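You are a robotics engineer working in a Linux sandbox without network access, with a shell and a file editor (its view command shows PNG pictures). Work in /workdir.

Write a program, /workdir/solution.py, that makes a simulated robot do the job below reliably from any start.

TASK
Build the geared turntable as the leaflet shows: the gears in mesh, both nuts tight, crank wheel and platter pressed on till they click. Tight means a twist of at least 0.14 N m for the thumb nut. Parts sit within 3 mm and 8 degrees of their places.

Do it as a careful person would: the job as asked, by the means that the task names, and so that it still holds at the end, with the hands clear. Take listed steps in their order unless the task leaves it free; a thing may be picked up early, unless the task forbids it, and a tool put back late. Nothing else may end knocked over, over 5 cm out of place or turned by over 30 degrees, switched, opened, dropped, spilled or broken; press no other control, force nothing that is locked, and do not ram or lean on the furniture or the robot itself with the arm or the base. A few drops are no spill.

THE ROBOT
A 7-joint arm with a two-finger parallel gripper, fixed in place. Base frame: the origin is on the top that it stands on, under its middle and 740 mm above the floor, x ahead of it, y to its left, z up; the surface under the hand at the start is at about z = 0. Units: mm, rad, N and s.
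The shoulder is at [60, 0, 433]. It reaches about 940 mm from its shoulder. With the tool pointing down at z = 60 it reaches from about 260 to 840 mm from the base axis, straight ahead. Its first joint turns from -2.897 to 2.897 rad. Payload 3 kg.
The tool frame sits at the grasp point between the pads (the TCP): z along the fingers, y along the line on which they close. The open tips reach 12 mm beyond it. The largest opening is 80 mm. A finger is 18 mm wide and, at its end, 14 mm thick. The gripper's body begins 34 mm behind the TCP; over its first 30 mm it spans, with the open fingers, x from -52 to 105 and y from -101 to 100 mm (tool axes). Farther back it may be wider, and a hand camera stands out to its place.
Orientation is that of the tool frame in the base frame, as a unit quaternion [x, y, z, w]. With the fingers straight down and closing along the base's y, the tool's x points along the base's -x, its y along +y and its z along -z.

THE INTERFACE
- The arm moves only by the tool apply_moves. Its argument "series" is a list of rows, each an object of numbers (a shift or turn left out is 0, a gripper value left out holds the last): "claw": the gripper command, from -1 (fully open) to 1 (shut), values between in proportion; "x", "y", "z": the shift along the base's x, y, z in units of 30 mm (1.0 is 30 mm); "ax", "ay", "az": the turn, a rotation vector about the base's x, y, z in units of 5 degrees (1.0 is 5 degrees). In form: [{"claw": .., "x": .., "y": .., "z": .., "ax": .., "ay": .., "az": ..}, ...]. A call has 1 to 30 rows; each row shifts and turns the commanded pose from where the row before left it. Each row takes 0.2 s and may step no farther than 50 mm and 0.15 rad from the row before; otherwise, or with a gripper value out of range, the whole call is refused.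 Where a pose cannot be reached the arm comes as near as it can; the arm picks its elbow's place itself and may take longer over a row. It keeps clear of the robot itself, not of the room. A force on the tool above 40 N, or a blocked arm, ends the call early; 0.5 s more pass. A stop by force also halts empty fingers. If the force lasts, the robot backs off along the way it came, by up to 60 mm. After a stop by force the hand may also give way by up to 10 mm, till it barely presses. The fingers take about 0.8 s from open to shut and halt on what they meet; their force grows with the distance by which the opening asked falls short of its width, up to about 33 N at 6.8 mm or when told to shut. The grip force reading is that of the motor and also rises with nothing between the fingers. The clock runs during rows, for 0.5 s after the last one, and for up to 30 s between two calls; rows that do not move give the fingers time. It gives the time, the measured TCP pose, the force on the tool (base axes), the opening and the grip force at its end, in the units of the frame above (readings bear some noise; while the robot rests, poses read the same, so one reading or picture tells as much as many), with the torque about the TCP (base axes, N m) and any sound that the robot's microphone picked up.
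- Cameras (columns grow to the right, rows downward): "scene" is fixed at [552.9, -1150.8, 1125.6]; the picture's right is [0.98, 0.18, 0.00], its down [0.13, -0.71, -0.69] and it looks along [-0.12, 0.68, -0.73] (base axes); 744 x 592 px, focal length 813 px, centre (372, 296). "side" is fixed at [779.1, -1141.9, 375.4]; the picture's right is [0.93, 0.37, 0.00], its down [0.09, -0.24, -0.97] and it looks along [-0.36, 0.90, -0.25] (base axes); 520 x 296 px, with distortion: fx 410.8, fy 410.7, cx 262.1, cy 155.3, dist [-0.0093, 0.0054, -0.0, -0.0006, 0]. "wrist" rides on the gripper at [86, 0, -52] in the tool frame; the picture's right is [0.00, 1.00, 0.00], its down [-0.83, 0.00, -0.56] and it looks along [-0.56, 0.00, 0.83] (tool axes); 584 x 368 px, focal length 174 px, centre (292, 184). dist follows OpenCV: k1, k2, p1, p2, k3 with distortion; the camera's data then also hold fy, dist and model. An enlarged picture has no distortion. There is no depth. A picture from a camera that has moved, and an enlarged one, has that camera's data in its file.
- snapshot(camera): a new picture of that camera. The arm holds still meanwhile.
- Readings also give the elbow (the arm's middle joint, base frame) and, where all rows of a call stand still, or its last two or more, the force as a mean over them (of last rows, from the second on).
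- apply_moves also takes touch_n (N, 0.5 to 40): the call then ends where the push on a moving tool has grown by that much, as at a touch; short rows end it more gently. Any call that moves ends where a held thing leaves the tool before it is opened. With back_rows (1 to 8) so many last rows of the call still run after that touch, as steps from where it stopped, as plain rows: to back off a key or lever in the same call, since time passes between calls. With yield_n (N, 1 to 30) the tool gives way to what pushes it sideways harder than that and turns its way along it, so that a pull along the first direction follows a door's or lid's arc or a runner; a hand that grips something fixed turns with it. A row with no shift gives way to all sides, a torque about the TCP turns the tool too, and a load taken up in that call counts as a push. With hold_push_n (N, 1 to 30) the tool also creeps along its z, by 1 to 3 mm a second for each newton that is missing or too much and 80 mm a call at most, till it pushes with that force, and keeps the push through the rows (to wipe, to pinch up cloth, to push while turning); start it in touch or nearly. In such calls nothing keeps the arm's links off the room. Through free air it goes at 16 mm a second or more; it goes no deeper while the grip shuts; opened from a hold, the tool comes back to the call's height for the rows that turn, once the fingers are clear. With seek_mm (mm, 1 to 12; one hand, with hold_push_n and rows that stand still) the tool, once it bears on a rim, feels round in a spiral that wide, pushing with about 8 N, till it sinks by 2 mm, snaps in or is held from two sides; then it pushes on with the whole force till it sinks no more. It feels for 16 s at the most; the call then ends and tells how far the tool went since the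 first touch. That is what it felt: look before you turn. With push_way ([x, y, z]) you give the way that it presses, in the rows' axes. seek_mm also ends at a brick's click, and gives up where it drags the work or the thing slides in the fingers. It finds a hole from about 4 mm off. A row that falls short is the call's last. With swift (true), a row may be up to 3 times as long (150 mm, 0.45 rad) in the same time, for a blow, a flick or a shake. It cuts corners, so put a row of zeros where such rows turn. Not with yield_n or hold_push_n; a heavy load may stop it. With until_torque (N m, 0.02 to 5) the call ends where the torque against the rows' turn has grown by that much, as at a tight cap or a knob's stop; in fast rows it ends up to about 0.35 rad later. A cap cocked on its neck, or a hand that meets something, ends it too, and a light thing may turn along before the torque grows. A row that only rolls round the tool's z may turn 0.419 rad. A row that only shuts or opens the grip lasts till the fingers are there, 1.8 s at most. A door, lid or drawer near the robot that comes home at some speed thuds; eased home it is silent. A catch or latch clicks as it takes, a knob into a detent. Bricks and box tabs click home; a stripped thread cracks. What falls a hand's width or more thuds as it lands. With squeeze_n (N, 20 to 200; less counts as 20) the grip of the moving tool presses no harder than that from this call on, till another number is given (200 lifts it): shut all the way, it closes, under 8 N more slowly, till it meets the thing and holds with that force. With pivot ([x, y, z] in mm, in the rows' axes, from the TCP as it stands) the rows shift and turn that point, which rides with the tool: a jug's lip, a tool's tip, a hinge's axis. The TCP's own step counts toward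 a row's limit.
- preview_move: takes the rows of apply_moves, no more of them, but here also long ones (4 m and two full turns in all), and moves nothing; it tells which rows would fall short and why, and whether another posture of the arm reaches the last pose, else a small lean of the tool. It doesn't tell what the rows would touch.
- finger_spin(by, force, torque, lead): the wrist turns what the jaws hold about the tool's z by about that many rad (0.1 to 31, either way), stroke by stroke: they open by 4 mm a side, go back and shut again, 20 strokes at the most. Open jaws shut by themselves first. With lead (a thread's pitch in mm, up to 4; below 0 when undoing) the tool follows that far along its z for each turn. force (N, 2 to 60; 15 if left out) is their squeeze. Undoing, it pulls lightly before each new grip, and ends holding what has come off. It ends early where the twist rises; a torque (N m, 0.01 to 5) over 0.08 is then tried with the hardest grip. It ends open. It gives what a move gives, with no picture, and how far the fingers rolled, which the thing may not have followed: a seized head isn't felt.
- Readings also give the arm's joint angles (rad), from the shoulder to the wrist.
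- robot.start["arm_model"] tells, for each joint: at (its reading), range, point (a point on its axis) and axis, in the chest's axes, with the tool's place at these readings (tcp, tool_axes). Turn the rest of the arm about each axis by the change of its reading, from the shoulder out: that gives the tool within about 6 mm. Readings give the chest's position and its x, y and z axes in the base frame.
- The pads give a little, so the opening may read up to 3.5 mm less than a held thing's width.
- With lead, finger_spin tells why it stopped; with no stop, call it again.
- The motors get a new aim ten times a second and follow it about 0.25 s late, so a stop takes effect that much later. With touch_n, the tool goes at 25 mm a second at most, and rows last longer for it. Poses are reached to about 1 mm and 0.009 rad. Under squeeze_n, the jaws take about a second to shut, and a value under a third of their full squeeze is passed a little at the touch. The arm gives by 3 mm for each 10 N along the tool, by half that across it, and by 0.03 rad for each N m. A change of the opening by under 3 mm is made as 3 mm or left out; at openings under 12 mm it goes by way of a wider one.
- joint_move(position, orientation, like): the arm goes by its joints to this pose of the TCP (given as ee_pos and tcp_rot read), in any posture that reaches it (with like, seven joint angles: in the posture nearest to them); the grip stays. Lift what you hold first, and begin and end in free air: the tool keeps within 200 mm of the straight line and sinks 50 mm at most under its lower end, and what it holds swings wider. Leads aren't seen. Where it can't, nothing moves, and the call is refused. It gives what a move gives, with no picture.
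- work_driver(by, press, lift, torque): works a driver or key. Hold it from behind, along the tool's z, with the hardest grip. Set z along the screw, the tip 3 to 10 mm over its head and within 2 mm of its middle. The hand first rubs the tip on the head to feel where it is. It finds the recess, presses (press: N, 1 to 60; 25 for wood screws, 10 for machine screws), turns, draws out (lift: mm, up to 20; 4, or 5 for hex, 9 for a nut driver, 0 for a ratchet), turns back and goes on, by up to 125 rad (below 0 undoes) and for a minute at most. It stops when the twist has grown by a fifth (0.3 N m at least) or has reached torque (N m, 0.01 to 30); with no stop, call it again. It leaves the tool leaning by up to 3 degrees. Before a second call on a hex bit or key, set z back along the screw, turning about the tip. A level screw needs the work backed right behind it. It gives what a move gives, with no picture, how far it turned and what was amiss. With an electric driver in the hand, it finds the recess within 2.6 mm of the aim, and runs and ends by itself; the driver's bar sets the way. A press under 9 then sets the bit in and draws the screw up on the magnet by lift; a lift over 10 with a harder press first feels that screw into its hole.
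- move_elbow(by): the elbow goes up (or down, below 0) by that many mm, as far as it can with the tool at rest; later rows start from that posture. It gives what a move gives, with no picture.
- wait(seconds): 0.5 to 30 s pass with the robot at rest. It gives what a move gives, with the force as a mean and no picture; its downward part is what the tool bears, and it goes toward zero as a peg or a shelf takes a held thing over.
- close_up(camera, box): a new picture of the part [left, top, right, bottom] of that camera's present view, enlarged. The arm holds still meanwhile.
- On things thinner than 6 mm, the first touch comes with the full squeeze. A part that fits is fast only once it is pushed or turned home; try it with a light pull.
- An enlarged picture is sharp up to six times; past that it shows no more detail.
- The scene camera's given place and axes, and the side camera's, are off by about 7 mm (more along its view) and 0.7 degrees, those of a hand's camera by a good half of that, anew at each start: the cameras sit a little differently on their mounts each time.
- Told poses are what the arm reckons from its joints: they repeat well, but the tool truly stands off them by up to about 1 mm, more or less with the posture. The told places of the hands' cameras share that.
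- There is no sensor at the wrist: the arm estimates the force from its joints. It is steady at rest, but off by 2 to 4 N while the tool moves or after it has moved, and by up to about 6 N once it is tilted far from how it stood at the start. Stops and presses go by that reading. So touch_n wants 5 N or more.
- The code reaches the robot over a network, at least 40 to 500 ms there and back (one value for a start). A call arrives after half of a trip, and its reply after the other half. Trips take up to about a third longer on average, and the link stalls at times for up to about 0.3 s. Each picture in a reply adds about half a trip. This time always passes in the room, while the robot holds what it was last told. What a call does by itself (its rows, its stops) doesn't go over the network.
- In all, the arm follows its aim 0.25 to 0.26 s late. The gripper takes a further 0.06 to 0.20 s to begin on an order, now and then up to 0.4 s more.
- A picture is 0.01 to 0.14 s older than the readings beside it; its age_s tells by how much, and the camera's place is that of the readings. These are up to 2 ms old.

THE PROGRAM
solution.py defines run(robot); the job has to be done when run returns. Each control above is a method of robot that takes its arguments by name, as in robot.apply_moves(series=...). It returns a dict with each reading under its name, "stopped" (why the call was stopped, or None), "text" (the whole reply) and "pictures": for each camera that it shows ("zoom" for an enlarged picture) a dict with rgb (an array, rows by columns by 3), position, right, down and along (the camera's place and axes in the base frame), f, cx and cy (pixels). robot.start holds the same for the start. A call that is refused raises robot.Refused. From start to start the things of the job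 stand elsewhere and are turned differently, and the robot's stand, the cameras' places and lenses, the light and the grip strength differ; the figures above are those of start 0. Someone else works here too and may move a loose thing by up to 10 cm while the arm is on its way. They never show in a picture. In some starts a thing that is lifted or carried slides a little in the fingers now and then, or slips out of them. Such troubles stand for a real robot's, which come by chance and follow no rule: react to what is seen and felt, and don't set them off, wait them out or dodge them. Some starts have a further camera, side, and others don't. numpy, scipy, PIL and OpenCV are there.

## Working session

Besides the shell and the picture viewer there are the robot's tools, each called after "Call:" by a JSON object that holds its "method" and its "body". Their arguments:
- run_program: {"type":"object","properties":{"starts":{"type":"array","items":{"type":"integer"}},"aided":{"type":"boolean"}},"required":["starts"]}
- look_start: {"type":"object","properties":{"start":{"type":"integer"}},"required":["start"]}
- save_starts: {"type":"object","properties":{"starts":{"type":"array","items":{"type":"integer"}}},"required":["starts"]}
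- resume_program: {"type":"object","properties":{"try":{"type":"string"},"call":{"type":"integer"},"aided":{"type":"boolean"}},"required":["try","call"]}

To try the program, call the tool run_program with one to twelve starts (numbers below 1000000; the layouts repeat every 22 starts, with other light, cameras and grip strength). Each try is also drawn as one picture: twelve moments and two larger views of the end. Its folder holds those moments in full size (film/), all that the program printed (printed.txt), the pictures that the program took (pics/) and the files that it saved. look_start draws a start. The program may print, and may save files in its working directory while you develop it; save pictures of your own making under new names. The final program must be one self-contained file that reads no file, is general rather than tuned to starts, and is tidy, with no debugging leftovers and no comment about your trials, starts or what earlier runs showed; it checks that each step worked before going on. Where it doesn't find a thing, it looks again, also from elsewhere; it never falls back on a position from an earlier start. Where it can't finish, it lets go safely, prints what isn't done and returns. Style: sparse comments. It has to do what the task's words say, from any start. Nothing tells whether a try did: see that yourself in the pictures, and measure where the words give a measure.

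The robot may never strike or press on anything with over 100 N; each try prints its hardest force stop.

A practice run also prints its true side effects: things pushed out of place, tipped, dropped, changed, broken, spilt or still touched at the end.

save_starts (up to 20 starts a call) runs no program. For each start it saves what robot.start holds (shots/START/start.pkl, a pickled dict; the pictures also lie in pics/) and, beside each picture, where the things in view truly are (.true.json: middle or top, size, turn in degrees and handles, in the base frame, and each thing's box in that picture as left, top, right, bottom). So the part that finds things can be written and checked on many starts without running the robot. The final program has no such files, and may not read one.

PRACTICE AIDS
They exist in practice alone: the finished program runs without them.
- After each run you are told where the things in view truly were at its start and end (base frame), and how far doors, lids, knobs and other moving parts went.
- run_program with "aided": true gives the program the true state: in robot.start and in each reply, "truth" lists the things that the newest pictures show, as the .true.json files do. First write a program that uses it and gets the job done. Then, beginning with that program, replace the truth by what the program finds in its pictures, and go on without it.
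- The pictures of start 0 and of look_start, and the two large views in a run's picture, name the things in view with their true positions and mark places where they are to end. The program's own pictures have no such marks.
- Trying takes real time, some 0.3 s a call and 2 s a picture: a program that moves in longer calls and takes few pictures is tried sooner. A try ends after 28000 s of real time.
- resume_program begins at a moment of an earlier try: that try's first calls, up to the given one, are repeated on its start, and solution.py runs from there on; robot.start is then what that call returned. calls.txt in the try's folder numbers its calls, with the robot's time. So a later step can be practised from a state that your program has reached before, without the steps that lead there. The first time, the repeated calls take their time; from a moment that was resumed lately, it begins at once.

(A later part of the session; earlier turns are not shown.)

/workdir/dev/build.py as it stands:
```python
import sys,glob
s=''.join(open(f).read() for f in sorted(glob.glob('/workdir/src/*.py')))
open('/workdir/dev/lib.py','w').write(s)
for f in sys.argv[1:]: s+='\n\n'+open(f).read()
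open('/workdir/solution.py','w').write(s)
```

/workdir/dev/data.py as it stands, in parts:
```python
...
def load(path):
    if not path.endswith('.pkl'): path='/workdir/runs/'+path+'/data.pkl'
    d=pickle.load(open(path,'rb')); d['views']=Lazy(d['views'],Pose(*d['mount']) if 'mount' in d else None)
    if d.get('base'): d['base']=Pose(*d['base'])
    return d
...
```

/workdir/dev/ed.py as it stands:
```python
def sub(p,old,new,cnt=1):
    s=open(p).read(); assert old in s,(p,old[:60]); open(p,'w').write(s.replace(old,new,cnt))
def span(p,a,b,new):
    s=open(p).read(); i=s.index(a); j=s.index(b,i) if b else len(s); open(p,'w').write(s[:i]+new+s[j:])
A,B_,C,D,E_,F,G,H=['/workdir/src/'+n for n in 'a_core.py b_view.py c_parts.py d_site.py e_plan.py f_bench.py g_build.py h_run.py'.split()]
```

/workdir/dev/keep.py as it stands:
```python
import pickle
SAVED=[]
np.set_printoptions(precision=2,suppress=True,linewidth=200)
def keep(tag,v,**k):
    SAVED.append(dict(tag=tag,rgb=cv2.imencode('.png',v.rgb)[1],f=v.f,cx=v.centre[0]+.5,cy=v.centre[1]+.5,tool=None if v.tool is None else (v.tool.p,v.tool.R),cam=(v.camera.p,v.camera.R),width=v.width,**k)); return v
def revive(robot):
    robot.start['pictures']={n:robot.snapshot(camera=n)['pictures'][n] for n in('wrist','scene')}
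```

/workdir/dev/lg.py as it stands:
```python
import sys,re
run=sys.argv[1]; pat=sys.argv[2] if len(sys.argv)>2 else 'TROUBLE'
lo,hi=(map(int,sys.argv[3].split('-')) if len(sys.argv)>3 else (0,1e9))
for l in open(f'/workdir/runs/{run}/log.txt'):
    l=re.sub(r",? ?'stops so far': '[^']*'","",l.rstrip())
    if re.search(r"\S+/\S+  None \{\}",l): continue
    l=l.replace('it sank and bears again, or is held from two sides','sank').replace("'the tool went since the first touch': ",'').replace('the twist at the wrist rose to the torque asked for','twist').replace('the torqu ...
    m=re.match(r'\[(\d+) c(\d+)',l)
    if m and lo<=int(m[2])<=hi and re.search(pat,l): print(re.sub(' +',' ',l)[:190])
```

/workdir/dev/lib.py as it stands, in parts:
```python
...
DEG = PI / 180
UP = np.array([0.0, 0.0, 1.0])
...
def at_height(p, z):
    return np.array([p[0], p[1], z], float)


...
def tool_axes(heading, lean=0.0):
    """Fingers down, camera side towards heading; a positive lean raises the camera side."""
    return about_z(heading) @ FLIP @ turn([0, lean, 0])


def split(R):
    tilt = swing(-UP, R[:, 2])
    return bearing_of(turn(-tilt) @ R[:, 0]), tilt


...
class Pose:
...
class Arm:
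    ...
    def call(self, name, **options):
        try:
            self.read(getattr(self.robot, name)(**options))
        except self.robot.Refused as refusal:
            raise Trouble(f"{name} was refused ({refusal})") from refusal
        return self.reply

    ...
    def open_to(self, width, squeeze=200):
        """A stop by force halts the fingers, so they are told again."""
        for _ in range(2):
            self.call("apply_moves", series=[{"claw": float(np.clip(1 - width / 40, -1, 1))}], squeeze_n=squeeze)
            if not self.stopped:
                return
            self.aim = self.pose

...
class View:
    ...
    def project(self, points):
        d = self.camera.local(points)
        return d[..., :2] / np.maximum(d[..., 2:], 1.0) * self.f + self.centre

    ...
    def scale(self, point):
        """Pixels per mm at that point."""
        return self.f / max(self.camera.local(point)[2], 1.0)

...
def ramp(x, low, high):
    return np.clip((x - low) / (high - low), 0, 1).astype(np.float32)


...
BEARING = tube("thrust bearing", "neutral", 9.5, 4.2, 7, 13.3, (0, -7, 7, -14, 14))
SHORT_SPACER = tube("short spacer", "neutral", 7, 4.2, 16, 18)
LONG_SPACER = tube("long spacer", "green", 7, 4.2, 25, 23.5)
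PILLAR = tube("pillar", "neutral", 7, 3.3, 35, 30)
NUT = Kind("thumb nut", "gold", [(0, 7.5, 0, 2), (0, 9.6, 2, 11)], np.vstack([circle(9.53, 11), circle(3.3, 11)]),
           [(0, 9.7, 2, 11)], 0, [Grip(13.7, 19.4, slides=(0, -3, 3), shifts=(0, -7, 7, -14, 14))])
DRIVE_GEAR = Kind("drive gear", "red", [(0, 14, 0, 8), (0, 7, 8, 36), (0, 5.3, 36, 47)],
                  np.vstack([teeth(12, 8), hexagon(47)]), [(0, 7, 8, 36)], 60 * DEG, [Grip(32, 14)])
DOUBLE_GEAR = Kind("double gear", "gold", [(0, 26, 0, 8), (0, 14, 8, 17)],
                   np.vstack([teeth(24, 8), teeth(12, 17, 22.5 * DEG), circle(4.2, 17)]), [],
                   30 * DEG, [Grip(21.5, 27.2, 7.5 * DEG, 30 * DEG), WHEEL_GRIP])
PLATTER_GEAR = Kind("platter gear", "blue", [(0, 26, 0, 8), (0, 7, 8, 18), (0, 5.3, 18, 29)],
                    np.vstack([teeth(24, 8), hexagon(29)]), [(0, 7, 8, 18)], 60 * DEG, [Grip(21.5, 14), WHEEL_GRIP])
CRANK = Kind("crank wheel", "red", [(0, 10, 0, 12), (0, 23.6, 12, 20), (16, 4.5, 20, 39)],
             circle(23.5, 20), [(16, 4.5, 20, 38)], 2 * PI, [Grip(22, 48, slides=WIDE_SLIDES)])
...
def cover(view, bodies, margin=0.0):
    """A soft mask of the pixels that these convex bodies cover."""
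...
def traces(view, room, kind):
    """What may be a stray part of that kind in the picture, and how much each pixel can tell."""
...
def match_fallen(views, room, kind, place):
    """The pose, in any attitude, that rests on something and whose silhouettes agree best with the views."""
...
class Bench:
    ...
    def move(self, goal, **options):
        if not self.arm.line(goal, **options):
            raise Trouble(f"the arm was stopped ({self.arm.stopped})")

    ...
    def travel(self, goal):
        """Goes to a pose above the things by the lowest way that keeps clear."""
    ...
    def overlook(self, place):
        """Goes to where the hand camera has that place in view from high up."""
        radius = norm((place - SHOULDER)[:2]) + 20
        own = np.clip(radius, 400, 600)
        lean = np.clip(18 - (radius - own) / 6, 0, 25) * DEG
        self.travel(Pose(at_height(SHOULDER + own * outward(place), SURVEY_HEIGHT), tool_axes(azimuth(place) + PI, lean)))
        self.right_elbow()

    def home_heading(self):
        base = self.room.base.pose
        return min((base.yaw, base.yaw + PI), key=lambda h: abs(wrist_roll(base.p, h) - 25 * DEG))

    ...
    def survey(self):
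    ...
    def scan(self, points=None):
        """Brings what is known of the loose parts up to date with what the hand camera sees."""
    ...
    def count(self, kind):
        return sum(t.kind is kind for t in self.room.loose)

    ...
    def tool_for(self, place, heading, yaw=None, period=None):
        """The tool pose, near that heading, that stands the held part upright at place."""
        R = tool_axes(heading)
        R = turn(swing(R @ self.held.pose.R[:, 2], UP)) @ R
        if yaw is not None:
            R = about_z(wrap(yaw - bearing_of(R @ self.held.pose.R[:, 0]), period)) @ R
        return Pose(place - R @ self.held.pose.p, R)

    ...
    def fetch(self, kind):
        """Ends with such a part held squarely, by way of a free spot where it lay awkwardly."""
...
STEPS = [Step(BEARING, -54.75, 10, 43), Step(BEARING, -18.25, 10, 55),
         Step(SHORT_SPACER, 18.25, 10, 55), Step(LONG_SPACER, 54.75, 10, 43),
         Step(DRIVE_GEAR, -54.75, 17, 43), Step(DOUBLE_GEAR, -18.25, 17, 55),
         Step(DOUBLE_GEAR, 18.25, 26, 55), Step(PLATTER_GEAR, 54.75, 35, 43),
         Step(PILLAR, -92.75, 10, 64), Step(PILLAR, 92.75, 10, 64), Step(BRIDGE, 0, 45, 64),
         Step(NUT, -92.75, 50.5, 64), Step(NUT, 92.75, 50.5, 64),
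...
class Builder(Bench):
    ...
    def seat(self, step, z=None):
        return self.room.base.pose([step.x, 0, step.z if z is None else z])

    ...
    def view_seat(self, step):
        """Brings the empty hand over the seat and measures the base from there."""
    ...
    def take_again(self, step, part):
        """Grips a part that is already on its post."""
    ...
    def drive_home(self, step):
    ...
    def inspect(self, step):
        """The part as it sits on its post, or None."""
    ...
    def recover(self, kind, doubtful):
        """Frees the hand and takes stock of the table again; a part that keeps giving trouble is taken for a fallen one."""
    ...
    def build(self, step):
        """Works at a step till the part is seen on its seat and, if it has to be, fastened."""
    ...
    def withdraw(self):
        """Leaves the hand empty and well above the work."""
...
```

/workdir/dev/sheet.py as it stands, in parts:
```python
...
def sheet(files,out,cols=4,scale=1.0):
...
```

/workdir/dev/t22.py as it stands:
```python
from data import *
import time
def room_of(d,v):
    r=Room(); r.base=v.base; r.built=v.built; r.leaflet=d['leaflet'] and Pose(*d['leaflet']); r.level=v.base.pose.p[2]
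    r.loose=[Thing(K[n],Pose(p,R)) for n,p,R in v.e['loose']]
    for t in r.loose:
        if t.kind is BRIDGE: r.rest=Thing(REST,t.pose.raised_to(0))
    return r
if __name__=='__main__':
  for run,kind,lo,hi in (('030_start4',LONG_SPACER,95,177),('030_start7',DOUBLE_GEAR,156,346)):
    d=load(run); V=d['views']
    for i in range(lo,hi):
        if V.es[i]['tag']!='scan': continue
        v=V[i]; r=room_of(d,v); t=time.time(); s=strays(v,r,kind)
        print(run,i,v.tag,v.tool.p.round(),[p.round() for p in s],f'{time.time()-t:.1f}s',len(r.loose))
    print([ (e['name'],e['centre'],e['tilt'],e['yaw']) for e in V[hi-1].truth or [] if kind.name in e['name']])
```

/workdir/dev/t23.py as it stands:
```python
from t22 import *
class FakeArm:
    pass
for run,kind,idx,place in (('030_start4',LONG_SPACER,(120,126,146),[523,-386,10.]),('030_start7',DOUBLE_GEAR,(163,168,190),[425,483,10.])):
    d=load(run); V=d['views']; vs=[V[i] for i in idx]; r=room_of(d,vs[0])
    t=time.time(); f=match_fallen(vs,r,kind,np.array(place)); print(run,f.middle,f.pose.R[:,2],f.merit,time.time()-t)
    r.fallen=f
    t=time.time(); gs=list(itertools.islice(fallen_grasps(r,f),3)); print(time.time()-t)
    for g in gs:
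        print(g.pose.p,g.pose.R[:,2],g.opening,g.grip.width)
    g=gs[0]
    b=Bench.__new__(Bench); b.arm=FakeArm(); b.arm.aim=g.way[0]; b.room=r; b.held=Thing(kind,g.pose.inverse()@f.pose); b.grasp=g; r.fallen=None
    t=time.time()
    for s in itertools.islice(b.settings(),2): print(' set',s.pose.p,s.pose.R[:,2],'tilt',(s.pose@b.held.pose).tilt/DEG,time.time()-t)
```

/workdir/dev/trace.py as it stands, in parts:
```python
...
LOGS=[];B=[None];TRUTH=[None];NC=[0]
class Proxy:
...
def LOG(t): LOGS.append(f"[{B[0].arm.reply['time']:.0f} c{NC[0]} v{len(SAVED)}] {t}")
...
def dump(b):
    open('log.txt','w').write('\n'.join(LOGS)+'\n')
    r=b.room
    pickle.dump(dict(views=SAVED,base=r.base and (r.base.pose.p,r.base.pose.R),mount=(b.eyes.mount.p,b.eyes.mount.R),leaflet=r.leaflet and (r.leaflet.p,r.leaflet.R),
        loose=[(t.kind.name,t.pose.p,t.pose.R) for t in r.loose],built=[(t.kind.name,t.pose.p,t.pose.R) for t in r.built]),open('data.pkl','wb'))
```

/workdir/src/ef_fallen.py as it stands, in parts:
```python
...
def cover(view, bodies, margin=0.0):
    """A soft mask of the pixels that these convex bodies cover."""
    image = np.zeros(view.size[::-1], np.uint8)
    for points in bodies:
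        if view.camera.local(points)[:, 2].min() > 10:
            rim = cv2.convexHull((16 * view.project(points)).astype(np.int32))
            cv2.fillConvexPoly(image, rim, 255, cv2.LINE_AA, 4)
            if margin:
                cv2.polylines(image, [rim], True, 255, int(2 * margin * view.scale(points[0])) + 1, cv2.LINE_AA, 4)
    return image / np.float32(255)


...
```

```bash
cd /workdir/dev; cat > t24.py <<'E'
from t22 import *
ims=[]
for run,kind,idx,place,tp in (('030_start4',LONG_SPACER,(120,126,146),[523,-386,10.],None),('030_start7',DOUBLE_GEAR,(163,168,190,198),[425,483,10.],None)):
    d=load(run); V=d['views']; vs=[V[i] for i in idx]; r=room_of(d,vs[0])
    f=match_fallen(vs[:3],r,kind,np.array(place))
    for v in vs:
        m,w=traces(v,r,kind); u=v.project(np.array(place)).astype(int); h=int(45*v.scale(np.array(place)))
        def crop(a): 
            a=cv2.copyMakeBorder(a,200,200,200,200,0); return cv2.resize(a[u[1]-h+200:u[1]+h+200,u[0]-h+200:u[0]+h+200],(200,200),interpolation=cv2.INTER_NEAREST)
        ims.append(np.vstack([crop(v.rgb),crop((np.dstack([m,cover(v,f.bodies),w*0.5])*255).astype(np.uint8))]))
        print(v.scale(np.array(place)))
sheet(ims,'/tmp/a.png',7)
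E
python3 t24.py
```

```text
0.5091860152458649
0.43277132359337106
0.5090628016835145
0.4428743377194461
0.5125444875081779
0.48839366073443524
1.475534509025217
```

View /tmp/a.png

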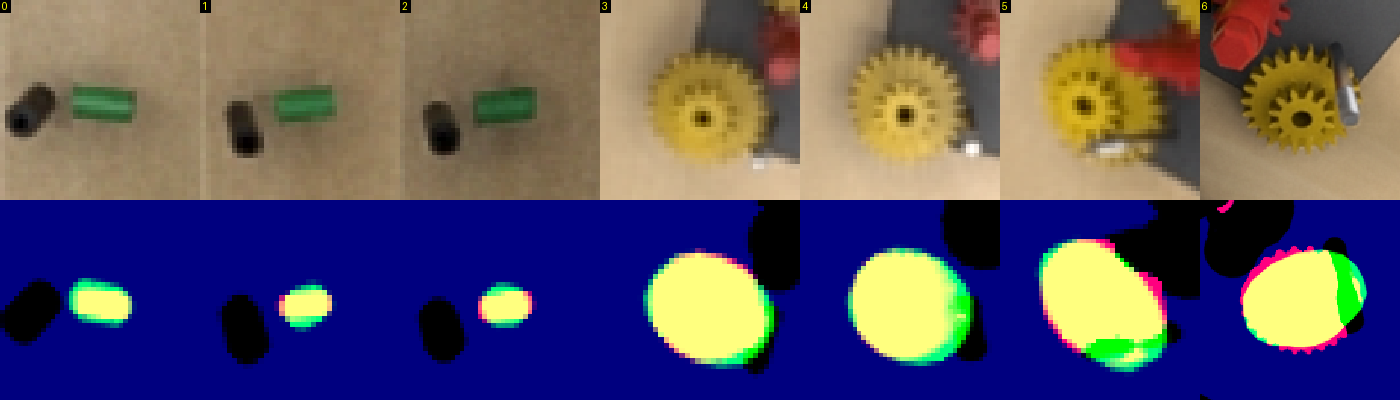

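```bash
cd /workdir/dev; python3 - <<'E'
import cv2,numpy as np
for lt in (cv2.LINE_AA,cv2.LINE_8):
  for r in (5,10,20):
    a=np.linspace(0,2*np.pi,64,endpoint=False); p=np.c_[50.3+r*np.cos(a),50.6+r*np.sin(a)]
    im=np.zeros((100,100),np.uint8); cv2.fillConvexPoly(im,cv2.convexHull((16*p).astype(np.int32)),255,lt,4)
    m=cv2.moments(im/255.); print(lt,r,np.sqrt(m['m00']/np.pi)-r,m['m10']/m['m00'],m['m01']/m['m00'])
E
python3 - <<'E'
import pickle
for s in range(22):
    d=pickle.load(open(f'/workdir/shots/{s}/start.pkl','rb')); print(s,d['ee_pos'],end=' | ')
E
```

```text
16 5 0.6415639494903074 50.29175981488018 50.562615209632504
16 10 0.6162219570902092 50.273447191210344 50.55711722488038
16 20 0.6253620443095009 50.26848398597397 50.570903328980755
8 5 0.527906391541368 50.21875 50.6875
8 10 0.47935640835866344 50.24057971014493 50.620289855072464
8 20 0.4824908150897542 50.19347496206373 50.62518968133536
0 [483.2, 49.1, 297.7] | 1 [457.7, -160.0, 312.1] | 2 [465.4, -136.8, 288.7] | 3 [426.7, -211.4, 309.6] | 4 [485.1, 5.7, 284.7] | 5 [432.2, -54.4, 344.8] | 6 [551.7, -94.7, 249.8] | 7 [121.0, 499.0, 343.0] | 8 [107.1, 436.2, 269.5] | 9 [505.1, 241.3, 255.9] | 10 [269.9, 466.5, 313.7] | 11 [506.7, 239.3, 279.5] | 12 [6.9, 485.5, 303.5] | 13 [547.3, 60.2, 251.5] | 14 [444.3, -195.1, 334.1] | 15 [493.1, 62.6, 324.4] | 16 [59.0, 536.8, 300.1] | 17 [484.3, -24.4, 316.5] | 18 [238.0, 342.6, 277.6] | 19 [447.8, 336.5, 325.4] | 20 [228.6, 405.7, 253.8] | 21 [362.3, 322.2, 244.7] | 
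```

```bash
cd /workdir; python3 - <<'E'
import sys; sys.path.insert(0,'dev')
from ed import *
sub('/workdir/src/ef_fallen.py',"    return image / np.float32(255)\n","    return ramp(cv2.GaussianBlur(image, (0, 0), 0.8), 128, 255)\n")
E
cat > dev/main3.py <<'E'
STARTS={483:0,457:1,465:2,426:3,485:4,432:5,551:6,121:7,107:8,505:9,269:10,506:11,6:12,547:13,444:14,493:15,59:16,484:17,238:18,447:19,228:20,362:21}
PLAN={9:'nuts',3:'nuts',14:'nuts',15:[LONG_SPACER,BEARING,DRIVE_GEAR],16:[PILLAR,NUT,CRANK],17:[DOUBLE_GEAR,SHORT_SPACER,PLATTER_GEAR]}
def drop_test(b,kind,rng):
    arm,room=b.arm,b.room
    b.workplace=b.seat(STEPS[0]); b.searched=[]
    b.fetch(kind)
    over=room.base.pose([rng.uniform(-150,150),rng.uniform(-110,-50),0])
    b.travel(b.tool_for(at_height(over,85),b.home_heading()))
    lean=rng.choice([25,45])*DEG
    b.move(Pose(arm.aim.p,tool_axes(split(arm.aim.R)[0]+0.3,lean)),rest=1)
    arm.open_to(80); arm.call('wait',seconds=1.5); b.held=None
    LOG('DROPPED '+kind.name)
    for attempt in range(4):
        try:
            b.recover(kind,attempt==2)
            LOG(f'TRUE '+str([(e['centre'],e['tilt'],e['yaw']) for e in TRUTH[0] if kind.name in e['name']]))
            if b.count(kind)>=sum(s.kind is kind for s in STEPS):
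                b.overlook(arm.pose.p); b.scan()
                LOG(f'RESCUED {kind.name} {b.count(kind)} '+str([(e['centre'],e['tilt'],e['yaw']) for e in TRUTH[0] if kind.name in e['name']]))
                if b.count(kind)>=sum(s.kind is kind for s in STEPS): return
        except Trouble: pass
    LOG('GAVE UP '+kind.name)
def run(robot):
    b=B[0]=Builder(Proxy(robot)); n=STARTS[int(robot.start['ee_pos'][0])]; plan=PLAN[n]; rng=np.random.default_rng(n)
    try:
        b.survey()
        if plan=='nuts':
            for step in STEPS[8:13]: b.build(step)
            for step in STEPS[11:13]:
                b.view_seat(step); b.take_again(step,b.inspect(step)); b.drive_home(step)
        else:
            for kind in plan:
                try: drop_test(b,kind,rng)
                except Trouble: pass
        b.withdraw()
    except Exception: print(traceback.format_exc()[-900:])
    print(len(b.room.built),'built; troubles',sum('TROUBLE' in l for l in LOGS),'t',b.arm.reply['time'])
    dump(b)
E
python3 dev/build.py dev/keep.py dev/trace.py dev/main3.py; cd dev; python3 t23.py; cd ..; python3 -c "import solution"
```

```text
030_start4 [0. 0. 6.] [ 1. -0.  0.] 0.0 1.2296442985534668
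0.6916036605834961
Traceback (most recent call last):
  File "/workdir/dev/t23.py", line 11, in <module>
    g=gs[0]
      ~~^^^
IndexError: list index out of range
```

```bash
cd /workdir; python3 - <<'E'
import sys; sys.path.insert(0,'dev')
from ed import *
sub('/workdir/src/ef_fallen.py',"ramp(cv2.GaussianBlur(image, (0, 0), 0.8), 128, 255)","ramp(cv2.GaussianBlur(image / np.float32(255), (0, 0), 0.8), 0.5, 1)")
E
python3 dev/build.py dev/keep.py dev/trace.py dev/main3.py; cd dev; python3 t23.py; cd ..; python3 -c "import solution"
```

```text
030_start4 [ 521.9  -385.72   13.67] [-0.52 -0.2   0.83] 0.75985956 1.9358861446380615
1.164947509765625
[ 520.25 -385.61   19.88] [ 0.17 -0.16 -0.97] 28 14
[ 519.81 -386.     20.22] [ 0.11 -0.21 -0.97] 28 14
[ 520.3  -386.08   18.74] [ 0.02 -0.09 -1.  ] 28 14
 set [ 468.03 -337.87   18.43] [-0.37 -0.34 -0.87] tilt 1.4787793334710982e-06 0.006209850311279297
 set [ 465.92 -336.9    18.43] [ 0.11 -0.49 -0.87] tilt 1.4787793334710982e-06 0.010647058486938477
030_start7 [424.47 484.49  17.49] [0.18 0.08 0.98] 0.88488436 2.1326353549957275
5.6065356731414795
[422.31 485.58  22.63] [-0.33  0.01 -0.94] 66 52
[422.31 485.58  22.63] [-0.33  0.01 -0.94] 66 52
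[421.98 485.86  23.01] [-0.4   0.06 -0.92] 66 52
 set [306.69 605.25  12.78] [-0.17  0.04 -0.98] tilt 4.00455336570039e-06 0.007386922836303711
 set [308.39 602.59  12.78] [-0.12 -0.12 -0.98] tilt 4.00455336570039e-06 0.013281822204589844
```

Call:
{"method": "run_program", "body": {"starts": [9,3,14,15,16,17], "aided": true}}

```text
start 9: the program ran to its end; ended at 807 s after 723 calls; force stops 0; side effects: none; picture: runs/035_start9/film.png
truly, at the start (base frame, mm): thrust bearing middle [284.0, 242.0, 4.0], turned 8.0 degrees; bridge pillar middle [198.0, 178.0, 18.0], turned -99.0 degrees; thrust bearing middle [402.0, 139.0, 4.0], turned -89.0 degrees; bridge pillar middle [639.0, 249.0, 18.0], turned -175.0 degrees; short spacer middle [260.0, 75.0, 8.0], turned -173.0 degrees; long spacer middle [251.0, 113.0, 13.0], turned 26.0 degrees; drive gear middle [673.0, 94.0, 24.0], turned 121.0 degrees; double gear middle [746.0, 166.0, 9.0], turned 10.0 degrees; double gear middle [611.0, 385.0, 9.0], turned 159.0 degrees; platter gear middle [804.0, 290.0, 15.0], turned 159.0 degrees; gear bridge middle [498.0, 56.0, 15.0], turned 179.0 degrees; thumb nut middle [333.0, 185.0, 6.0], turned 11.0 degrees; thumb nut middle [244.0, 389.0, 6.0], turned 54.0 degrees; crank wheel middle [856.0, 10.0, 20.0], turned 97.0 degrees; platter middle [403.0, 337.0, 10.0], turned -12.0 degrees; turntable base middle [550.0, 170.0, 32.0], turned 180.0 degrees
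truly, at the end (base frame, mm): thrust bearing middle [284.0, 242.0, 4.0], turned 8.0 degrees; bridge pillar middle [457.0, 172.0, 27.0], turned -129.0 degrees; thrust bearing middle [402.0, 139.0, 4.0], turned -89.0 degrees; bridge pillar middle [643.0, 169.0, 27.0], turned 157.0 degrees; short spacer middle [260.0, 75.0, 8.0], turned -173.0 degrees; long spacer middle [251.0, 113.0, 13.0], turned 26.0 degrees; drive gear middle [673.0, 94.0, 24.0], turned 121.0 degrees; double gear middle [746.0, 166.0, 9.0], turned 10.0 degrees; double gear middle [611.0, 385.0, 9.0], turned 159.0 degrees; platter gear middle [804.0, 290.0, 15.0], turned 159.0 degrees; gear bridge middle [550.0, 171.0, 47.0], turned 179.0 degrees; thumb nut middle [457.0, 171.0, 56.0], turned -8.0 degrees; thumb nut middle [643.0, 169.0, 56.0], turned -3.0 degrees; crank wheel middle [856.0, 10.0, 20.0], turned 97.0 degrees; platter middle [403.0, 337.0, 10.0], turned -12.0 degrees; turntable base middle [550.0, 170.0, 32.0], turned 179.0 degrees
Traceback (most recent call last):
  File "solution.py", line 1909, in run
    b.view_seat(step); b.take_again(step,b.inspect(step)); b.drive_home(step)
                       ~~~~~~~~~~~~^^^^^^^^^^^^^^^^^^^^^^
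  File "solution.py", line 1626, in take_again
    self.grasp = grasp_on(part, grip, heading)
                 ~~~~~~~~^^^^^^^^^^^^^^^^^^^^^
  File "solution.py", line 955, in grasp_on
    height = max(thing.pose.p[2] + grip.z - TIP, 1.3) + (9 - abs(corner)) * abs(np.sin(lean))
                 ^^^^^^^^^^
AttributeError: 'NoneType' object has no attribute 'pose'

5 built; troubles 0 t 806.3

start 3: the program ran to its end; ended at 1004 s after 847 calls; force stops 0; side effects: none; picture: runs/035_start3/film.png
truly, at the start (base frame, mm): thrust bearing middle [467.0, -394.0, 4.0], turned 87.0 degrees; bridge pillar middle [718.0, -199.0, 18.0], turned -133.0 degrees; thrust bearing middle [515.0, -353.0, 4.0], turned -66.0 degrees; bridge pillar middle [426.0, -218.0, 18.0], turned 104.0 degrees; short spacer middle [782.0, -292.0, 8.0], turned -63.0 degrees; long spacer middle [735.0, -403.0, 13.0], turned 34.0 degrees; drive gear middle [259.0, -65.0, 24.0], turned -56.0 degrees; double gear middle [473.0, -23.0, 9.0], turned 55.0 degrees; double gear middle [253.0, 33.0, 9.0], turned 153.0 degrees; platter gear middle [368.0, -9.0, 15.0], turned 68.0 degrees; gear bridge middle [616.0, -118.0, 15.0], turned -39.0 degrees; thumb nut middle [398.0, -259.0, 6.0], turned 3.0 degrees; thumb nut middle [518.0, -414.0, 6.0], turned 27.0 degrees; crank wheel middle [340.0, -150.0, 20.0], turned -160.0 degrees; platter middle [808.0, -368.0, 10.0], turned -129.0 degrees; turntable base middle [516.0, -191.0, 32.0], turned -45.0 degrees
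truly, at the end (base frame, mm): thrust bearing middle [467.0, -394.0, 4.0], turned 87.0 degrees; bridge pillar middle [579.0, -257.0, 27.0], turned -179.0 degrees; thrust bearing middle [515.0, -353.0, 4.0], turned -66.0 degrees; bridge pillar middle [450.0, -124.0, 27.0], turned 96.0 degrees; short spacer middle [782.0, -292.0, 8.0], turned -63.0 degrees; long spacer middle [735.0, -403.0, 13.0], turned 34.0 degrees; drive gear middle [259.0, -65.0, 24.0], turned -56.0 degrees; double gear middle [473.0, -23.0, 9.0], turned 55.0 degrees; double gear middle [253.0, 33.0, 9.0], turned 153.0 degrees; platter gear middle [368.0, -9.0, 15.0], turned 68.0 degrees; gear bridge middle [515.0, -191.0, 47.0], turned -46.0 degrees; thumb nut middle [450.0, -124.0, 56.0], turned -6.0 degrees; thumb nut middle [580.0, -257.0, 56.0], turned 24.0 degrees; crank wheel middle [340.0, -150.0, 20.0], turned -160.0 degrees; platter middle [808.0, -368.0, 10.0], turned -129.0 degrees; turntable base middle [515.0, -191.0, 32.0], turned -46.0 degrees
5 built; troubles 0 t 1003.8

start 14: the program ran to its end; ended at 891 s after 676 calls; force stops 0; side effects: none; picture: runs/035_start14/film.png
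truly, at the start (base frame, mm): thrust bearing middle [689.0, -225.0, 4.0], turned -122.0 degrees; bridge pillar middle [544.0, -317.0, 18.0], turned 156.0 degrees; thrust bearing middle [619.0, -320.0, 4.0], turned 32.0 degrees; bridge pillar middle [722.0, -165.0, 18.0], turned 167.0 degrees; short spacer middle [433.0, -279.0, 8.0], turned -177.0 degrees; long spacer middle [569.0, -501.0, 13.0], turned 71.0 degrees; drive gear middle [390.0, -331.0, 24.0], turned 95.0 degrees; double gear middle [191.0, -186.0, 9.0], turned 125.0 degrees; double gear middle [435.0, -23.0, 9.0], turned -4.0 degrees; platter gear middle [296.0, -61.0, 15.0], turned -68.0 degrees; gear bridge middle [610.0, -90.0, 15.0], turned -20.0 degrees; thumb nut middle [390.0, -200.0, 6.0], turned -148.0 degrees; thumb nut middle [697.0, -270.0, 6.0], turned 49.0 degrees; crank wheel middle [274.0, -244.0, 20.0], turned 53.0 degrees; platter middle [745.0, -400.0, 10.0], turned -151.0 degrees; turntable base middle [516.0, -191.0, 32.0], turned -45.0 degrees
truly, at the end (base frame, mm): thrust bearing middle [689.0, -225.0, 4.0], turned -122.0 degrees; bridge pillar middle [450.0, -123.0, 27.0], turned 169.0 degrees; thrust bearing middle [619.0, -320.0, 4.0], turned 32.0 degrees; bridge pillar middle [580.0, -257.0, 27.0], turned 153.0 degrees; short spacer middle [433.0, -279.0, 8.0], turned -177.0 degrees; long spacer middle [569.0, -501.0, 13.0], turned 71.0 degrees; drive gear middle [390.0, -331.0, 24.0], turned 95.0 degrees; double gear middle [191.0, -186.0, 9.0], turned 125.0 degrees; double gear middle [435.0, -23.0, 9.0], turned -4.0 degrees; platter gear middle [296.0, -61.0, 15.0], turned -68.0 degrees; gear bridge middle [515.0, -190.0, 47.0], turned -46.0 degrees; thumb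 nut middle [450.0, -123.0, 56.0], turned -105.0 degrees; thumb nut middle [580.0, -257.0, 56.0], turned -3.0 degrees; crank wheel middle [274.0, -244.0, 20.0], turned 53.0 degrees; platter middle [745.0, -400.0, 10.0], turned -151.0 degrees; turntable base middle [515.0, -190.0, 32.0], turned -46.0 degrees
Traceback (most recent call last):
  File "solution.py", line 1909, in run
    b.view_seat(step); b.take_again(step,b.inspect(step)); b.drive_home(step)
                       ~~~~~~~~~~~~^^^^^^^^^^^^^^^^^^^^^^
  File "solution.py", line 1626, in take_again
    self.grasp = grasp_on(part, grip, heading)
                 ~~~~~~~~^^^^^^^^^^^^^^^^^^^^^
  File "solution.py", line 955, in grasp_on
    height = max(thing.pose.p[2] + grip.z - TIP, 1.3) + (9 - abs(corner)) * abs(np.sin(lean))
                 ^^^^^^^^^^
AttributeError: 'NoneType' object has no attribute 'pose'

5 built; troubles 0 t 889.9

start 15: the program ran to its end; ended at 200 s after 200 calls; force stops 0; side effects: none; picture: runs/035_start15/film.png
truly, at the start (base frame, mm): thrust bearing middle [596.0, -278.0, 4.0], turned 88.0 degrees; bridge pillar middle [760.0, -352.0, 18.0], turned 137.0 degrees; thrust bearing middle [701.0, -431.0, 4.0], turned 23.0 degrees; bridge pillar middle [368.0, -260.0, 18.0], turned 138.0 degrees; short spacer middle [438.0, -283.0, 8.0], turned 126.0 degrees; long spacer middle [395.0, -233.0, 13.0], turned 146.0 degrees; drive gear middle [368.0, 113.0, 24.0], turned 42.0 degrees; double gear middle [239.0, -254.0, 9.0], turned -93.0 degrees; double gear middle [300.0, -163.0, 9.0], turned 21.0 degrees; platter gear middle [249.0, 71.0, 15.0], turned 15.0 degrees; gear bridge middle [630.0, -169.0, 15.0], turned -51.0 degrees; thumb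 nut middle [659.0, -108.0, 6.0], turned 30.0 degrees; thumb nut middle [481.0, -453.0, 6.0], turned 32.0 degrees; crank wheel middle [392.0, 35.0, 20.0], turned -129.0 degrees; platter middle [427.0, -385.0, 10.0], turned -72.0 degrees; leaflet middle [620.0, 133.0, 133.0], turned -46.0 degrees
truly, at the end (base frame, mm): 
0 built; troubles 1 t 199.6

start 16: the program ran to its end; ended at 569 s after 405 calls; force stops 0; side effects: none; picture: runs/035_start16/film.png
truly, at the start (base frame, mm): thrust bearing middle [194.0, 675.0, 4.0], turned -79.0 degrees; bridge pillar middle [296.0, 513.0, 18.0], turned -148.0 degrees; thrust bearing middle [368.0, 402.0, 4.0], turned -91.0 degrees; bridge pillar middle [460.0, 735.0, 18.0], turned 83.0 degrees; short spacer middle [466.0, 466.0, 8.0], turned 78.0 degrees; long spacer middle [307.0, 555.0, 13.0], turned 67.0 degrees; drive gear middle [142.0, 297.0, 24.0], turned 124.0 degrees; double gear middle [-27.0, 254.0, 9.0], turned -158.0 degrees; double gear middle [-47.0, 456.0, 9.0], turned -51.0 degrees; platter gear middle [17.0, 344.0, 15.0], turned -94.0 degrees; gear bridge middle [58.0, 568.0, 15.0], turned 33.0 degrees; thumb nut middle [309.0, 363.0, 6.0], turned -166.0 degrees; thumb nut middle [294.0, 665.0, 6.0], turned 76.0 degrees; crank wheel middle [220.0, 401.0, 20.0], turned -42.0 degrees; platter middle [285.0, 763.0, 10.0], turned 146.0 degrees; parts rest middle [58.0, 568.0, 6.0], turned 33.0 degrees
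truly, at the end (base frame, mm): thrust bearing middle [194.0, 675.0, 4.0], turned -79.0 degrees; bridge pillar middle [298.0, 553.0, 7.0], turned -3.0 degrees; thrust bearing middle [368.0, 402.0, 4.0], turned -91.0 degrees; bridge pillar middle [460.0, 735.0, 18.0], turned 83.0 degrees; short spacer middle [466.0, 466.0, 8.0], turned 78.0 degrees; long spacer middle [312.0, 554.0, 13.0], turned 63.0 degrees; drive gear middle [142.0, 297.0, 24.0], turned 124.0 degrees; double gear middle [-27.0, 254.0, 9.0], turned -158.0 degrees; double gear middle [-47.0, 456.0, 9.0], turned -51.0 degrees; platter gear middle [16.0, 348.0, 15.0], turned -93.0 degrees; gear bridge middle [58.0, 568.0, 15.0], turned 33.0 degrees; thumb nut middle [175.0, 401.0, 10.0], turned -17.0 degrees; thumb nut middle [294.0, 665.0, 6.0], turned 76.0 degrees; crank wheel middle [6.0, 305.0, 13.0], turned -127.0 degrees; platter middle [285.0, 763.0, 10.0], turned 146.0 degrees; turntable base middle [156.0, 481.0, 32.0], turned 45.0 degrees
0 built; troubles 16 t 568.9

start 17: the program ran to its end; ended at 298 s after 259 calls; force stops 0; side effects: none; picture: runs/035_start17/film.png
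truly, at the start (base frame, mm): thrust bearing middle [416.0, 105.0, 4.0], turned -175.0 degrees; bridge pillar middle [756.0, 34.0, 18.0], turned 43.0 degrees; thrust bearing middle [640.0, 70.0, 4.0], turned 179.0 degrees; bridge pillar middle [546.0, 27.0, 18.0], turned -101.0 degrees; short spacer middle [508.0, 1.0, 8.0], turned 161.0 degrees; long spacer middle [479.0, 90.0, 13.0], turned -100.0 degrees; drive gear middle [305.0, 210.0, 24.0], turned 103.0 degrees; double gear middle [366.0, 24.0, 9.0], turned -72.0 degrees; double gear middle [264.0, 377.0, 9.0], turned -8.0 degrees; platter gear middle [260.0, -9.0, 15.0], turned 161.0 degrees; gear bridge middle [459.0, 289.0, 15.0], turned 8.0 degrees; thumb nut middle [815.0, 271.0, 6.0], turned -51.0 degrees; thumb nut middle [633.0, 265.0, 6.0], turned 132.0 degrees; crank wheel middle [326.0, 138.0, 20.0], turned 135.0 degrees; platter middle [736.0, 130.0, 10.0], turned 22.0 degrees; turntable base middle [500.0, 180.0, 32.0], turned 0.0 degrees
truly, at the end (base frame, mm): thrust bearing middle [408.0, 114.0, 4.0], turned 146.0 degrees; bridge pillar middle [756.0, 34.0, 18.0], turned 43.0 degrees; thrust bearing middle [640.0, 70.0, 4.0], turned 179.0 degrees; bridge pillar middle [546.0, 27.0, 18.0], turned -101.0 degrees; short spacer middle [463.0, 8.0, 7.0], turned -15.0 degrees; long spacer middle [602.0, 129.0, 7.0], turned 111.0 degrees; drive gear middle [305.0, 210.0, 24.0], turned 103.0 degrees; double gear middle [366.0, 24.0, 9.0], turned -71.0 degrees; double gear middle [601.0, 77.0, 9.0], turned -54.0 degrees; platter gear middle [398.0, 59.0, 15.0], turned -81.0 degrees; gear bridge middle [459.0, 289.0, 15.0], turned 8.0 degrees; thumb nut middle [815.0, 271.0, 6.0], turned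 -51.0 degrees; thumb nut middle [633.0, 265.0, 6.0], turned 132.0 degrees; crank wheel middle [326.0, 138.0, 20.0], turned 135.0 degrees; platter middle [736.0, 130.0, 10.0], turned 22.0 degrees; turntable base middle [500.0, 180.0, 32.0], turned 0.0 degrees
0 built; troubles 0 t 297.5
```

```bash
cd /workdir; for s in 9 3 14; do echo == $s; python3 dev/lg.py 035_start$s 'TROUBLE|TWIST|INSPECT thumb|INSPECT bridge|lower 50|base6|SEEK' | tail -n +4 | cut -c1-130; done
```

```text
== 9
[182 c189 v87] base6 [0.2 0.16] -0.09 m0.73
[185 c193 v89] base6 [-0.47 0.02] -0.00 m0.74
[229 c234 v99] base6 [ 0.17 -0.01] 0.01 m0.67
[229 c235 v100] INSPECT bridge [-0.16 -0.28 -0.02] y179.9 m0.74 Terr[-0. 0.2 -0.7] y180 t0
[232 c238 v101] base6 [-0.2 -0.11] 0.00 m0.85
[266 c266 v109] lower 50.5: 5.6 F-0
[394 c347 v110] base6 [-0.69 0.4 ] -0.16 m0.86
[394 c348 v111] INSPECT thumb nut [-0.05 0.05 0.15] y179.8 m0.74 Terr[ 0.5 -0.7 -0.6] y8 t0
[406 c357 v111] lower 50.5: 0.1 F0
[469 c425 v111] TWIST 0.211
[478 c433 v112] base6 [0.14 0.18] -0.05 m0.85
[478 c434 v113] INSPECT thumb nut [-0.19 0.18 0.03] y179.8 m0.80 Terr[-0.5 -0.1 -0.7] y0 t0
[482 c437 v114] base6 [ 0.62 -0.3 ] -0.15 m0.77
[511 c465 v122] lower 50.5: 6.0 F1
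[641 c549 v123] base6 [ 0.36 -0.31] -0.14 m0.77
[641 c550 v124] INSPECT thumb nut [-0.08 0.1 -0.13] y179.5 m0.80 Terr[-0.1 -0.2 -0.9] y-1 t0
[654 c559 v124] lower 50.5: -0.1 F1
[715 c627 v124] TWIST 0.233
[724 c635 v125] base6 [ 0. -0.39] -0.02 m0.80
[724 c636 v126] INSPECT thumb nut [-0.04 0.12 0.14] y179.5 m0.79 Terr[-0.1 0.2 -0.6] y-8 t0
[727 c639 v127] base6 [-0.56 0.47] -0.02 m0.83
[727 c640 v128] INSPECT thumb nut [-0.18 0.03 0.26] y179.5 m0.87 Terr[ 0.1 0. -0.5] y0 t0
[739 c649 v128] lower 50.5: 0.3 F0
[796 c713 v128] TWIST 0.218
[806 c722 v129] base6 [ 0.51 -0.06] -0.11 m0.76
[806 c723 v130] INSPECT thumb nut None
== 3
[148 c145 v68] base6 [0.08 0.17] -0.00 m0.75
[151 c149 v70] base6 [-0.13 0. ] 0.03 m0.68
[186 c179 v78] base6 [-0.1 -0.12] 0.03 m0.63
[186 c180 v79] INSPECT bridge [ 0.36 0.33 -0.56] y-44.7 m0.70 Terr[-0.6 1. -1. ] y-45 t0
[189 c183 v80] base6 [-0.26 0.19] 0.01 m0.70
[216 c207 v88] lower 50.5: 5.9 F0
[357 c290 v89] base6 [-0.62 -0.13] -0.10 m0.70
[357 c291 v90] INSPECT thumb nut [ 0.41 -0.12 -0.62] y-45.0 m0.86 Terr[-0. 0.8 -1.1] y4 t0
[364 c296 v90] lower 50.5: -0.6 F0
[426 c360 v90] TWIST 0.233
[436 c368 v91] base6 [0.04 0.16] 0.03 m0.68
[436 c369 v92] INSPECT thumb nut [ 0.4 -0.16 -0.53] y-44.9 m0.82 Terr[ 0. 0.8 -1. ] y-4 t0
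[440 c372 v93] base6 [ 0.62 -0.52] -0.17 m0.77
[472 c400 v101] lower 50.5: 6.0 F2
[612 c486 v102] base6 [ 0.21 -0.37] -0.19 m0.80
[612 c487 v103] INSPECT thumb nut [ 0.48 0.01 -0.58] y-45.3 m0.78 Terr[ 0.1 0.3 -1.1] y37 t0
[620 c493 v103] lower 50.5: -0.6 F0
[683 c557 v103] TWIST 0.127
[712 c575 v104] base6 [-0.03 -0.55] -0.35 m0.81
[712 c576 v105] INSPECT thumb nut [ 0.52 0.06 -0.4 ] y-45.6 m0.79 Terr[-0.7 0.5 -0.9] y28 t0
[725 c585 v105] lower 50.5: -0.4 F-0
[790 c653 v105] TWIST 0.142
[800 c661 v106] base6 [-0.13 0.43] 0.05 m0.77
[800 c662 v107] INSPECT thumb nut [ 0.54 -0.12 -0.61] y-45.6 m0.81 Terr[-0.5 -0.2 -1.1] y26 t0
[803 c665 v108] base6 [-0.76 -0.13] 0.04 m0.70
[803 c666 v109] INSPECT thumb nut [ 0.39 -0.03 -0.6 ] y-45.6 m0.93 Terr[-0. 0.9 -1.1] y-4 t0
[811 c671 v109] lower 50.5: -0.6 F0
[873 c737 v109] TWIST 0.105
[903 c755 v110] base6 [ 0.1 -0.12] 0.11 m0.80
[903 c756 v111] INSPECT thumb nut [ 0.57 0.04 -0.43] y-45.4 m0.92 Terr[ 0.1 0.4 -0.9] y26 t0
[916 c765 v111] lower 50.5: -0.4 F0
[977 c830 v111] TWIST 0.136
== 14
[179 c155 v75] base6 [-0.02 0.03] -0.12 m0.75
[182 c159 v77] base6 [-0.36 0.04] 0.02 m0.64
[228 c194 v85] base6 [-0.05 -0.01] 0.11 m0.66
[228 c195 v86] INSPECT bridge [-0.26 -0.1 -0.13] y-44.9 m0.62 Terr[ 0.2 0.7 -0.5] y-45 t0
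[232 c198 v87] base6 [0.11 0.2 ] 0.01 m0.69
[276 c231 v95] lower 50.5: 5.9 F1
[426 c316 v96] base6 [-0.58 -0.1 ] -0.17 m0.67
[426 c317 v97] INSPECT thumb nut [ 0.33 -0.06 -0.43] y-45.1 m0.83 Terr[ 0.9 -0.5 -0.8] y-92 t0
[436 c323 v97] lower 50.5: -0.4 F0
[505 c388 v97] TWIST 0.169
[516 c396 v98] base6 [0.01 0.1 ] -0.22 m0.69
[516 c397 v99] INSPECT thumb nut [ 0.33 -0.13 -0.47] y-45.3 m0.83 Terr[ 1.2 -0.3 -0.8] y-102 t0
[520 c400 v100] base6 [ 0.07 -0.06] -0.00 m0.81
[550 c423 v107] lower 50.5: 6.0 F1
[699 c507 v108] base6 [-0.14 -0.32] -0.50 m0.79
[699 c508 v109] INSPECT thumb nut [ 0.45 -0.02 -0.14] y-45.8 m0.83 Terr[ 0.9 -0. -0.5] y7 t0
[713 c517 v109] lower 50.5: -0.1 F0
[782 c581 v109] TWIST 0.249
[792 c589 v110] base6 [-0.16 0.08] 0.15 m0.79
[792 c590 v111] INSPECT thumb nut [ 0.44 -0.08 -0.17] y-45.7 m0.82 Terr[ 0.9 0.3 -0.5] y-3 t0
[797 c593 v112] base6 [-0.07 -0.02] -0.00 m0.67
[797 c594 v113] INSPECT thumb nut [ 0.28 -0.19 -0.44] y-45.7 m0.92 Terr[ 1.1 0.1 -0.8] y-102 t0
[806 c599 v113] lower 50.5: -0.4 F0
[879 c667 v113] TWIST 0.192
[890 c675 v114] base6 [-0.18 0.36] -0.19 m0.78
[890 c676 v115] INSPECT thumb nut None
```

```bash
cd /workdir; for s in 15 16 17; do echo == $s; python3 dev/lg.py 035_start$s 'TROUBLE|DROP|EXAM|TRUE|RESC|GAVE|grasp |ASIDE|SURVEY|preview' | cut -c1-190; done
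```

```text
== 15
[77 c84 v55] SURVEY leaflet [562. 75. 0.] n=15 crawh:0.76 thunu:0.84 thunu:0.84 plapl:0.92 drige:0.73 douge:0.79 bribr:0.76 lonsp:0.80 douge:0.81 pilpi:0.74 thrbe:0.80 pilpi:0.81 plage:0.83 
[95 c100 v62] TROUBLE the long spacer is no longer there @pick<fetch<drop_test
[125 c122 v67] DROPPED thrust bearing
[135 c139 v76] TRUE []
[141 c148 v84] RESCUED thrust bearing 2 []
[175 c169 v89] DROPPED drive gear
[186 c187 v99] TRUE []
[193 c199 v110] RESCUED drive gear 1 []
== 16
[104 c88 v59] SURVEY leaflet [-89. 539. 0.] n=15 drige:0.68 plage:0.77 crawh:0.78 plapl:0.82 douge:0.74 thunu:0.81 bribr:0.76 pilpi:0.74 thunu:0.80 thrbe:0.71 lonsp:0.76 douge:0.79 pilpi:0.6
[144 c112 v67] DROPPED pillar
[180 c138 v79] EXAMINE pillar at [298. 550. 10.] -> [298.6 553.2 5.2] ax[0.07 1. 0. ] m0.77 Terr[ 0.6 0.2 -1.8] y-3 t90
[180 c138 v79] TROUBLE the pillar can't be reached @first_in_reach<stand_up<rescue<recover<drop_test
[214 c162 v94] EXAMINE pillar at [112. 389. 10.] -> [114.2 388.5 5.5] ax[0.79 0.59 0.14] m0.42 Terr[-183.8 -164.5 -1.5] y-3 t90
[231 c171 v97] EXAMINE pillar at [298. 553. 10.] -> [298.4 552.9 5.2] ax[ 0.08 1. -0.02] m0.78 Terr[ 0.4 -0.1 -1.8] y-3 t90
[231 c171 v97] TROUBLE the pillar can't be reached @first_in_reach<stand_up<rescue<recover<drop_test
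[262 c191 v108] EXAMINE pillar at [112. 389. 10.] -> [114.1 389.1 4.7] ax[0.76 0.64 0.08] m0.44 Terr[-183.9 -163.9 -2.3] y-3 t90
[279 c200 v111] EXAMINE pillar at [298. 552. 10.] -> [298.2 552.8 5.7] ax[ 0.08 1. -0. ] m0.77 Terr[ 0.2 -0.2 -1.3] y-3 t90
[279 c200 v111] TROUBLE the pillar can't be reached @first_in_reach<stand_up<rescue<recover<drop_test
[311 c222 v124] EXAMINE pillar at [ 60. 429. 10.] -> [ 61.7 421.8 9.2] ax[ 0.6 -0.76 0.25] m0.28 Terr[-236.3 -131.2 2.2] y-3 t90
[329 c231 v127] EXAMINE pillar at [165. 505. 10.] -> [164.8 500.3 24.7] ax[-0.02 0.1 0.99] m0.19 Terr[-133.2 -52.7 17.7] y-3 t90
[329 c231 v127] TRUE [([298.0, 553.0, 7.0], 90, -3.0), ([460.0, 735.0, 18.0], 0, 83.0)]
[329 c231 v127] GAVE UP pillar
[366 c254 v133] DROPPED thumb nut
[379 c273 v144] TROUBLE there is no clear way @travel<examine<rescue<recover<drop_test
[379 c273 v144] TROUBLE there is no clear way @travel<examine<rescue<recover<drop_test
[379 c273 v144] TROUBLE there is no clear way @travel<examine<rescue<recover<drop_test
[379 c273 v144] TROUBLE there is no clear way @travel<examine<rescue<recover<drop_test
[379 c273 v144] TROUBLE there is no clear way @travel<examine<rescue<recover<drop_test
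[379 c273 v144] EXAMINE thumb nut at [-372. 470. 10.] -> None
[404 c282 v147] EXAMINE thumb nut at [176. 401. 10.] -> [175.6 401.3 9.2] ax[0.28 0.96 0.04] m0.95 Terr[ 0.6 0.3 -0.8] y-17 t90
[404 c282 v147] TROUBLE the thumb nut can't be reached @first_in_reach<stand_up<rescue<recover<drop_test
[413 c297 v159] TROUBLE there is no clear way @travel<examine<rescue<recover<drop_test
[413 c297 v159] TROUBLE there is no clear way @travel<examine<rescue<recover<drop_test
[413 c297 v159] TROUBLE there is no clear way @travel<examine<rescue<recover<drop_test
[413 c297 v159] TROUBLE there is no clear way @travel<examine<rescue<recover<drop_test
[413 c297 v159] TROUBLE there is no clear way @travel<examine<rescue<recover<drop_test
[413 c297 v159] EXAMINE thumb nut at [-369. 468. 10.] -> None
[439 c306 v162] EXAMINE thumb nut at [176. 401. 10.] -> [175.3 401.4 8.8] ax[0.31 0.95 0.03] m0.94 Terr[ 0.3 0.4 -1.2] y-17 t90
[439 c306 v162] TROUBLE the thumb nut can't be reached @first_in_reach<stand_up<rescue<recover<drop_test
[472 c328 v175] EXAMINE thumb nut at [177. 402. 10.] -> [175.4 401.4 9. ] ax[0.28 0.96 0.04] m0.95 Terr[ 0.4 0.4 -1. ] y-17 t90
[472 c328 v175] TROUBLE the thumb nut can't be reached @first_in_reach<stand_up<rescue<recover<drop_test
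[481 c343 v187] TRUE [([175.0, 401.0, 10.0], 90, -17.0), ([294.0, 665.0, 6.0], 0, 76.0)]
[481 c343 v187] GAVE UP thumb nut
[529 c368 v195] DROPPED crank wheel
[543 c388 v206] TRUE [([6.0, 305.0, 13.0], 147, -127.0)]
[554 c404 v221] RESCUED crank wheel 1 [([6.0, 305.0, 13.0], 147, -127.0)]
== 17
[75 c81 v52] SURVEY leaflet [634. 399. 0.] n=15 drige:0.70 crawh:0.75 thrbe:0.83 douge:0.77 pilpi:0.84 plapl:0.89 thunu:0.86 thunu:0.82 bribr:0.72 thrbe:0.74 douge:0.81 plage:0.80 lonsp:0.82
[116 c107 v57] DROPPED double gear
[126 c124 v66] TRUE [([366.0, 24.0, 9.0], 0, -72.0), ([599.0, 78.0, 9.0], 0, -50.0)]
[133 c131 v72] RESCUED double gear 2 [([366.0, 24.0, 9.0], 0, -72.0), ([599.0, 78.0, 9.0], 0, -50.0)]
[165 c153 v78] DROPPED short spacer
[192 c178 v89] EXAMINE short spacer at [463. 72. 10.] -> [462.9 71.5 6.9] ax[ 0.09 1. -0.03] m0.78 Terr[-0.1 0.5 -0.1] y-3 t90
[192 c179 v89] grasp [463. 71. 16.] z[ 0.04 -0.03 -1. ] open28
[214 c188 v89] grasp [460. 1. 18.] z[ 0.14 0.48 -0.87] open28
[226 c195 v89] ASIDE
[226 c195 v89] TRUE [([463.0, 71.0, 7.0], 90, -3.0)]
[233 c209 v99] RESCUED short spacer 1 [([463.0, 8.0, 7.0], 90, -15.0)]
[272 c230 v104] DROPPED platter gear
[286 c249 v114] TRUE [([398.0, 59.0, 15.0], 0, -81.0)]
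[292 c258 v122] RESCUED platter gear 1 [([398.0, 59.0, 15.0], 0, -81.0)]
```

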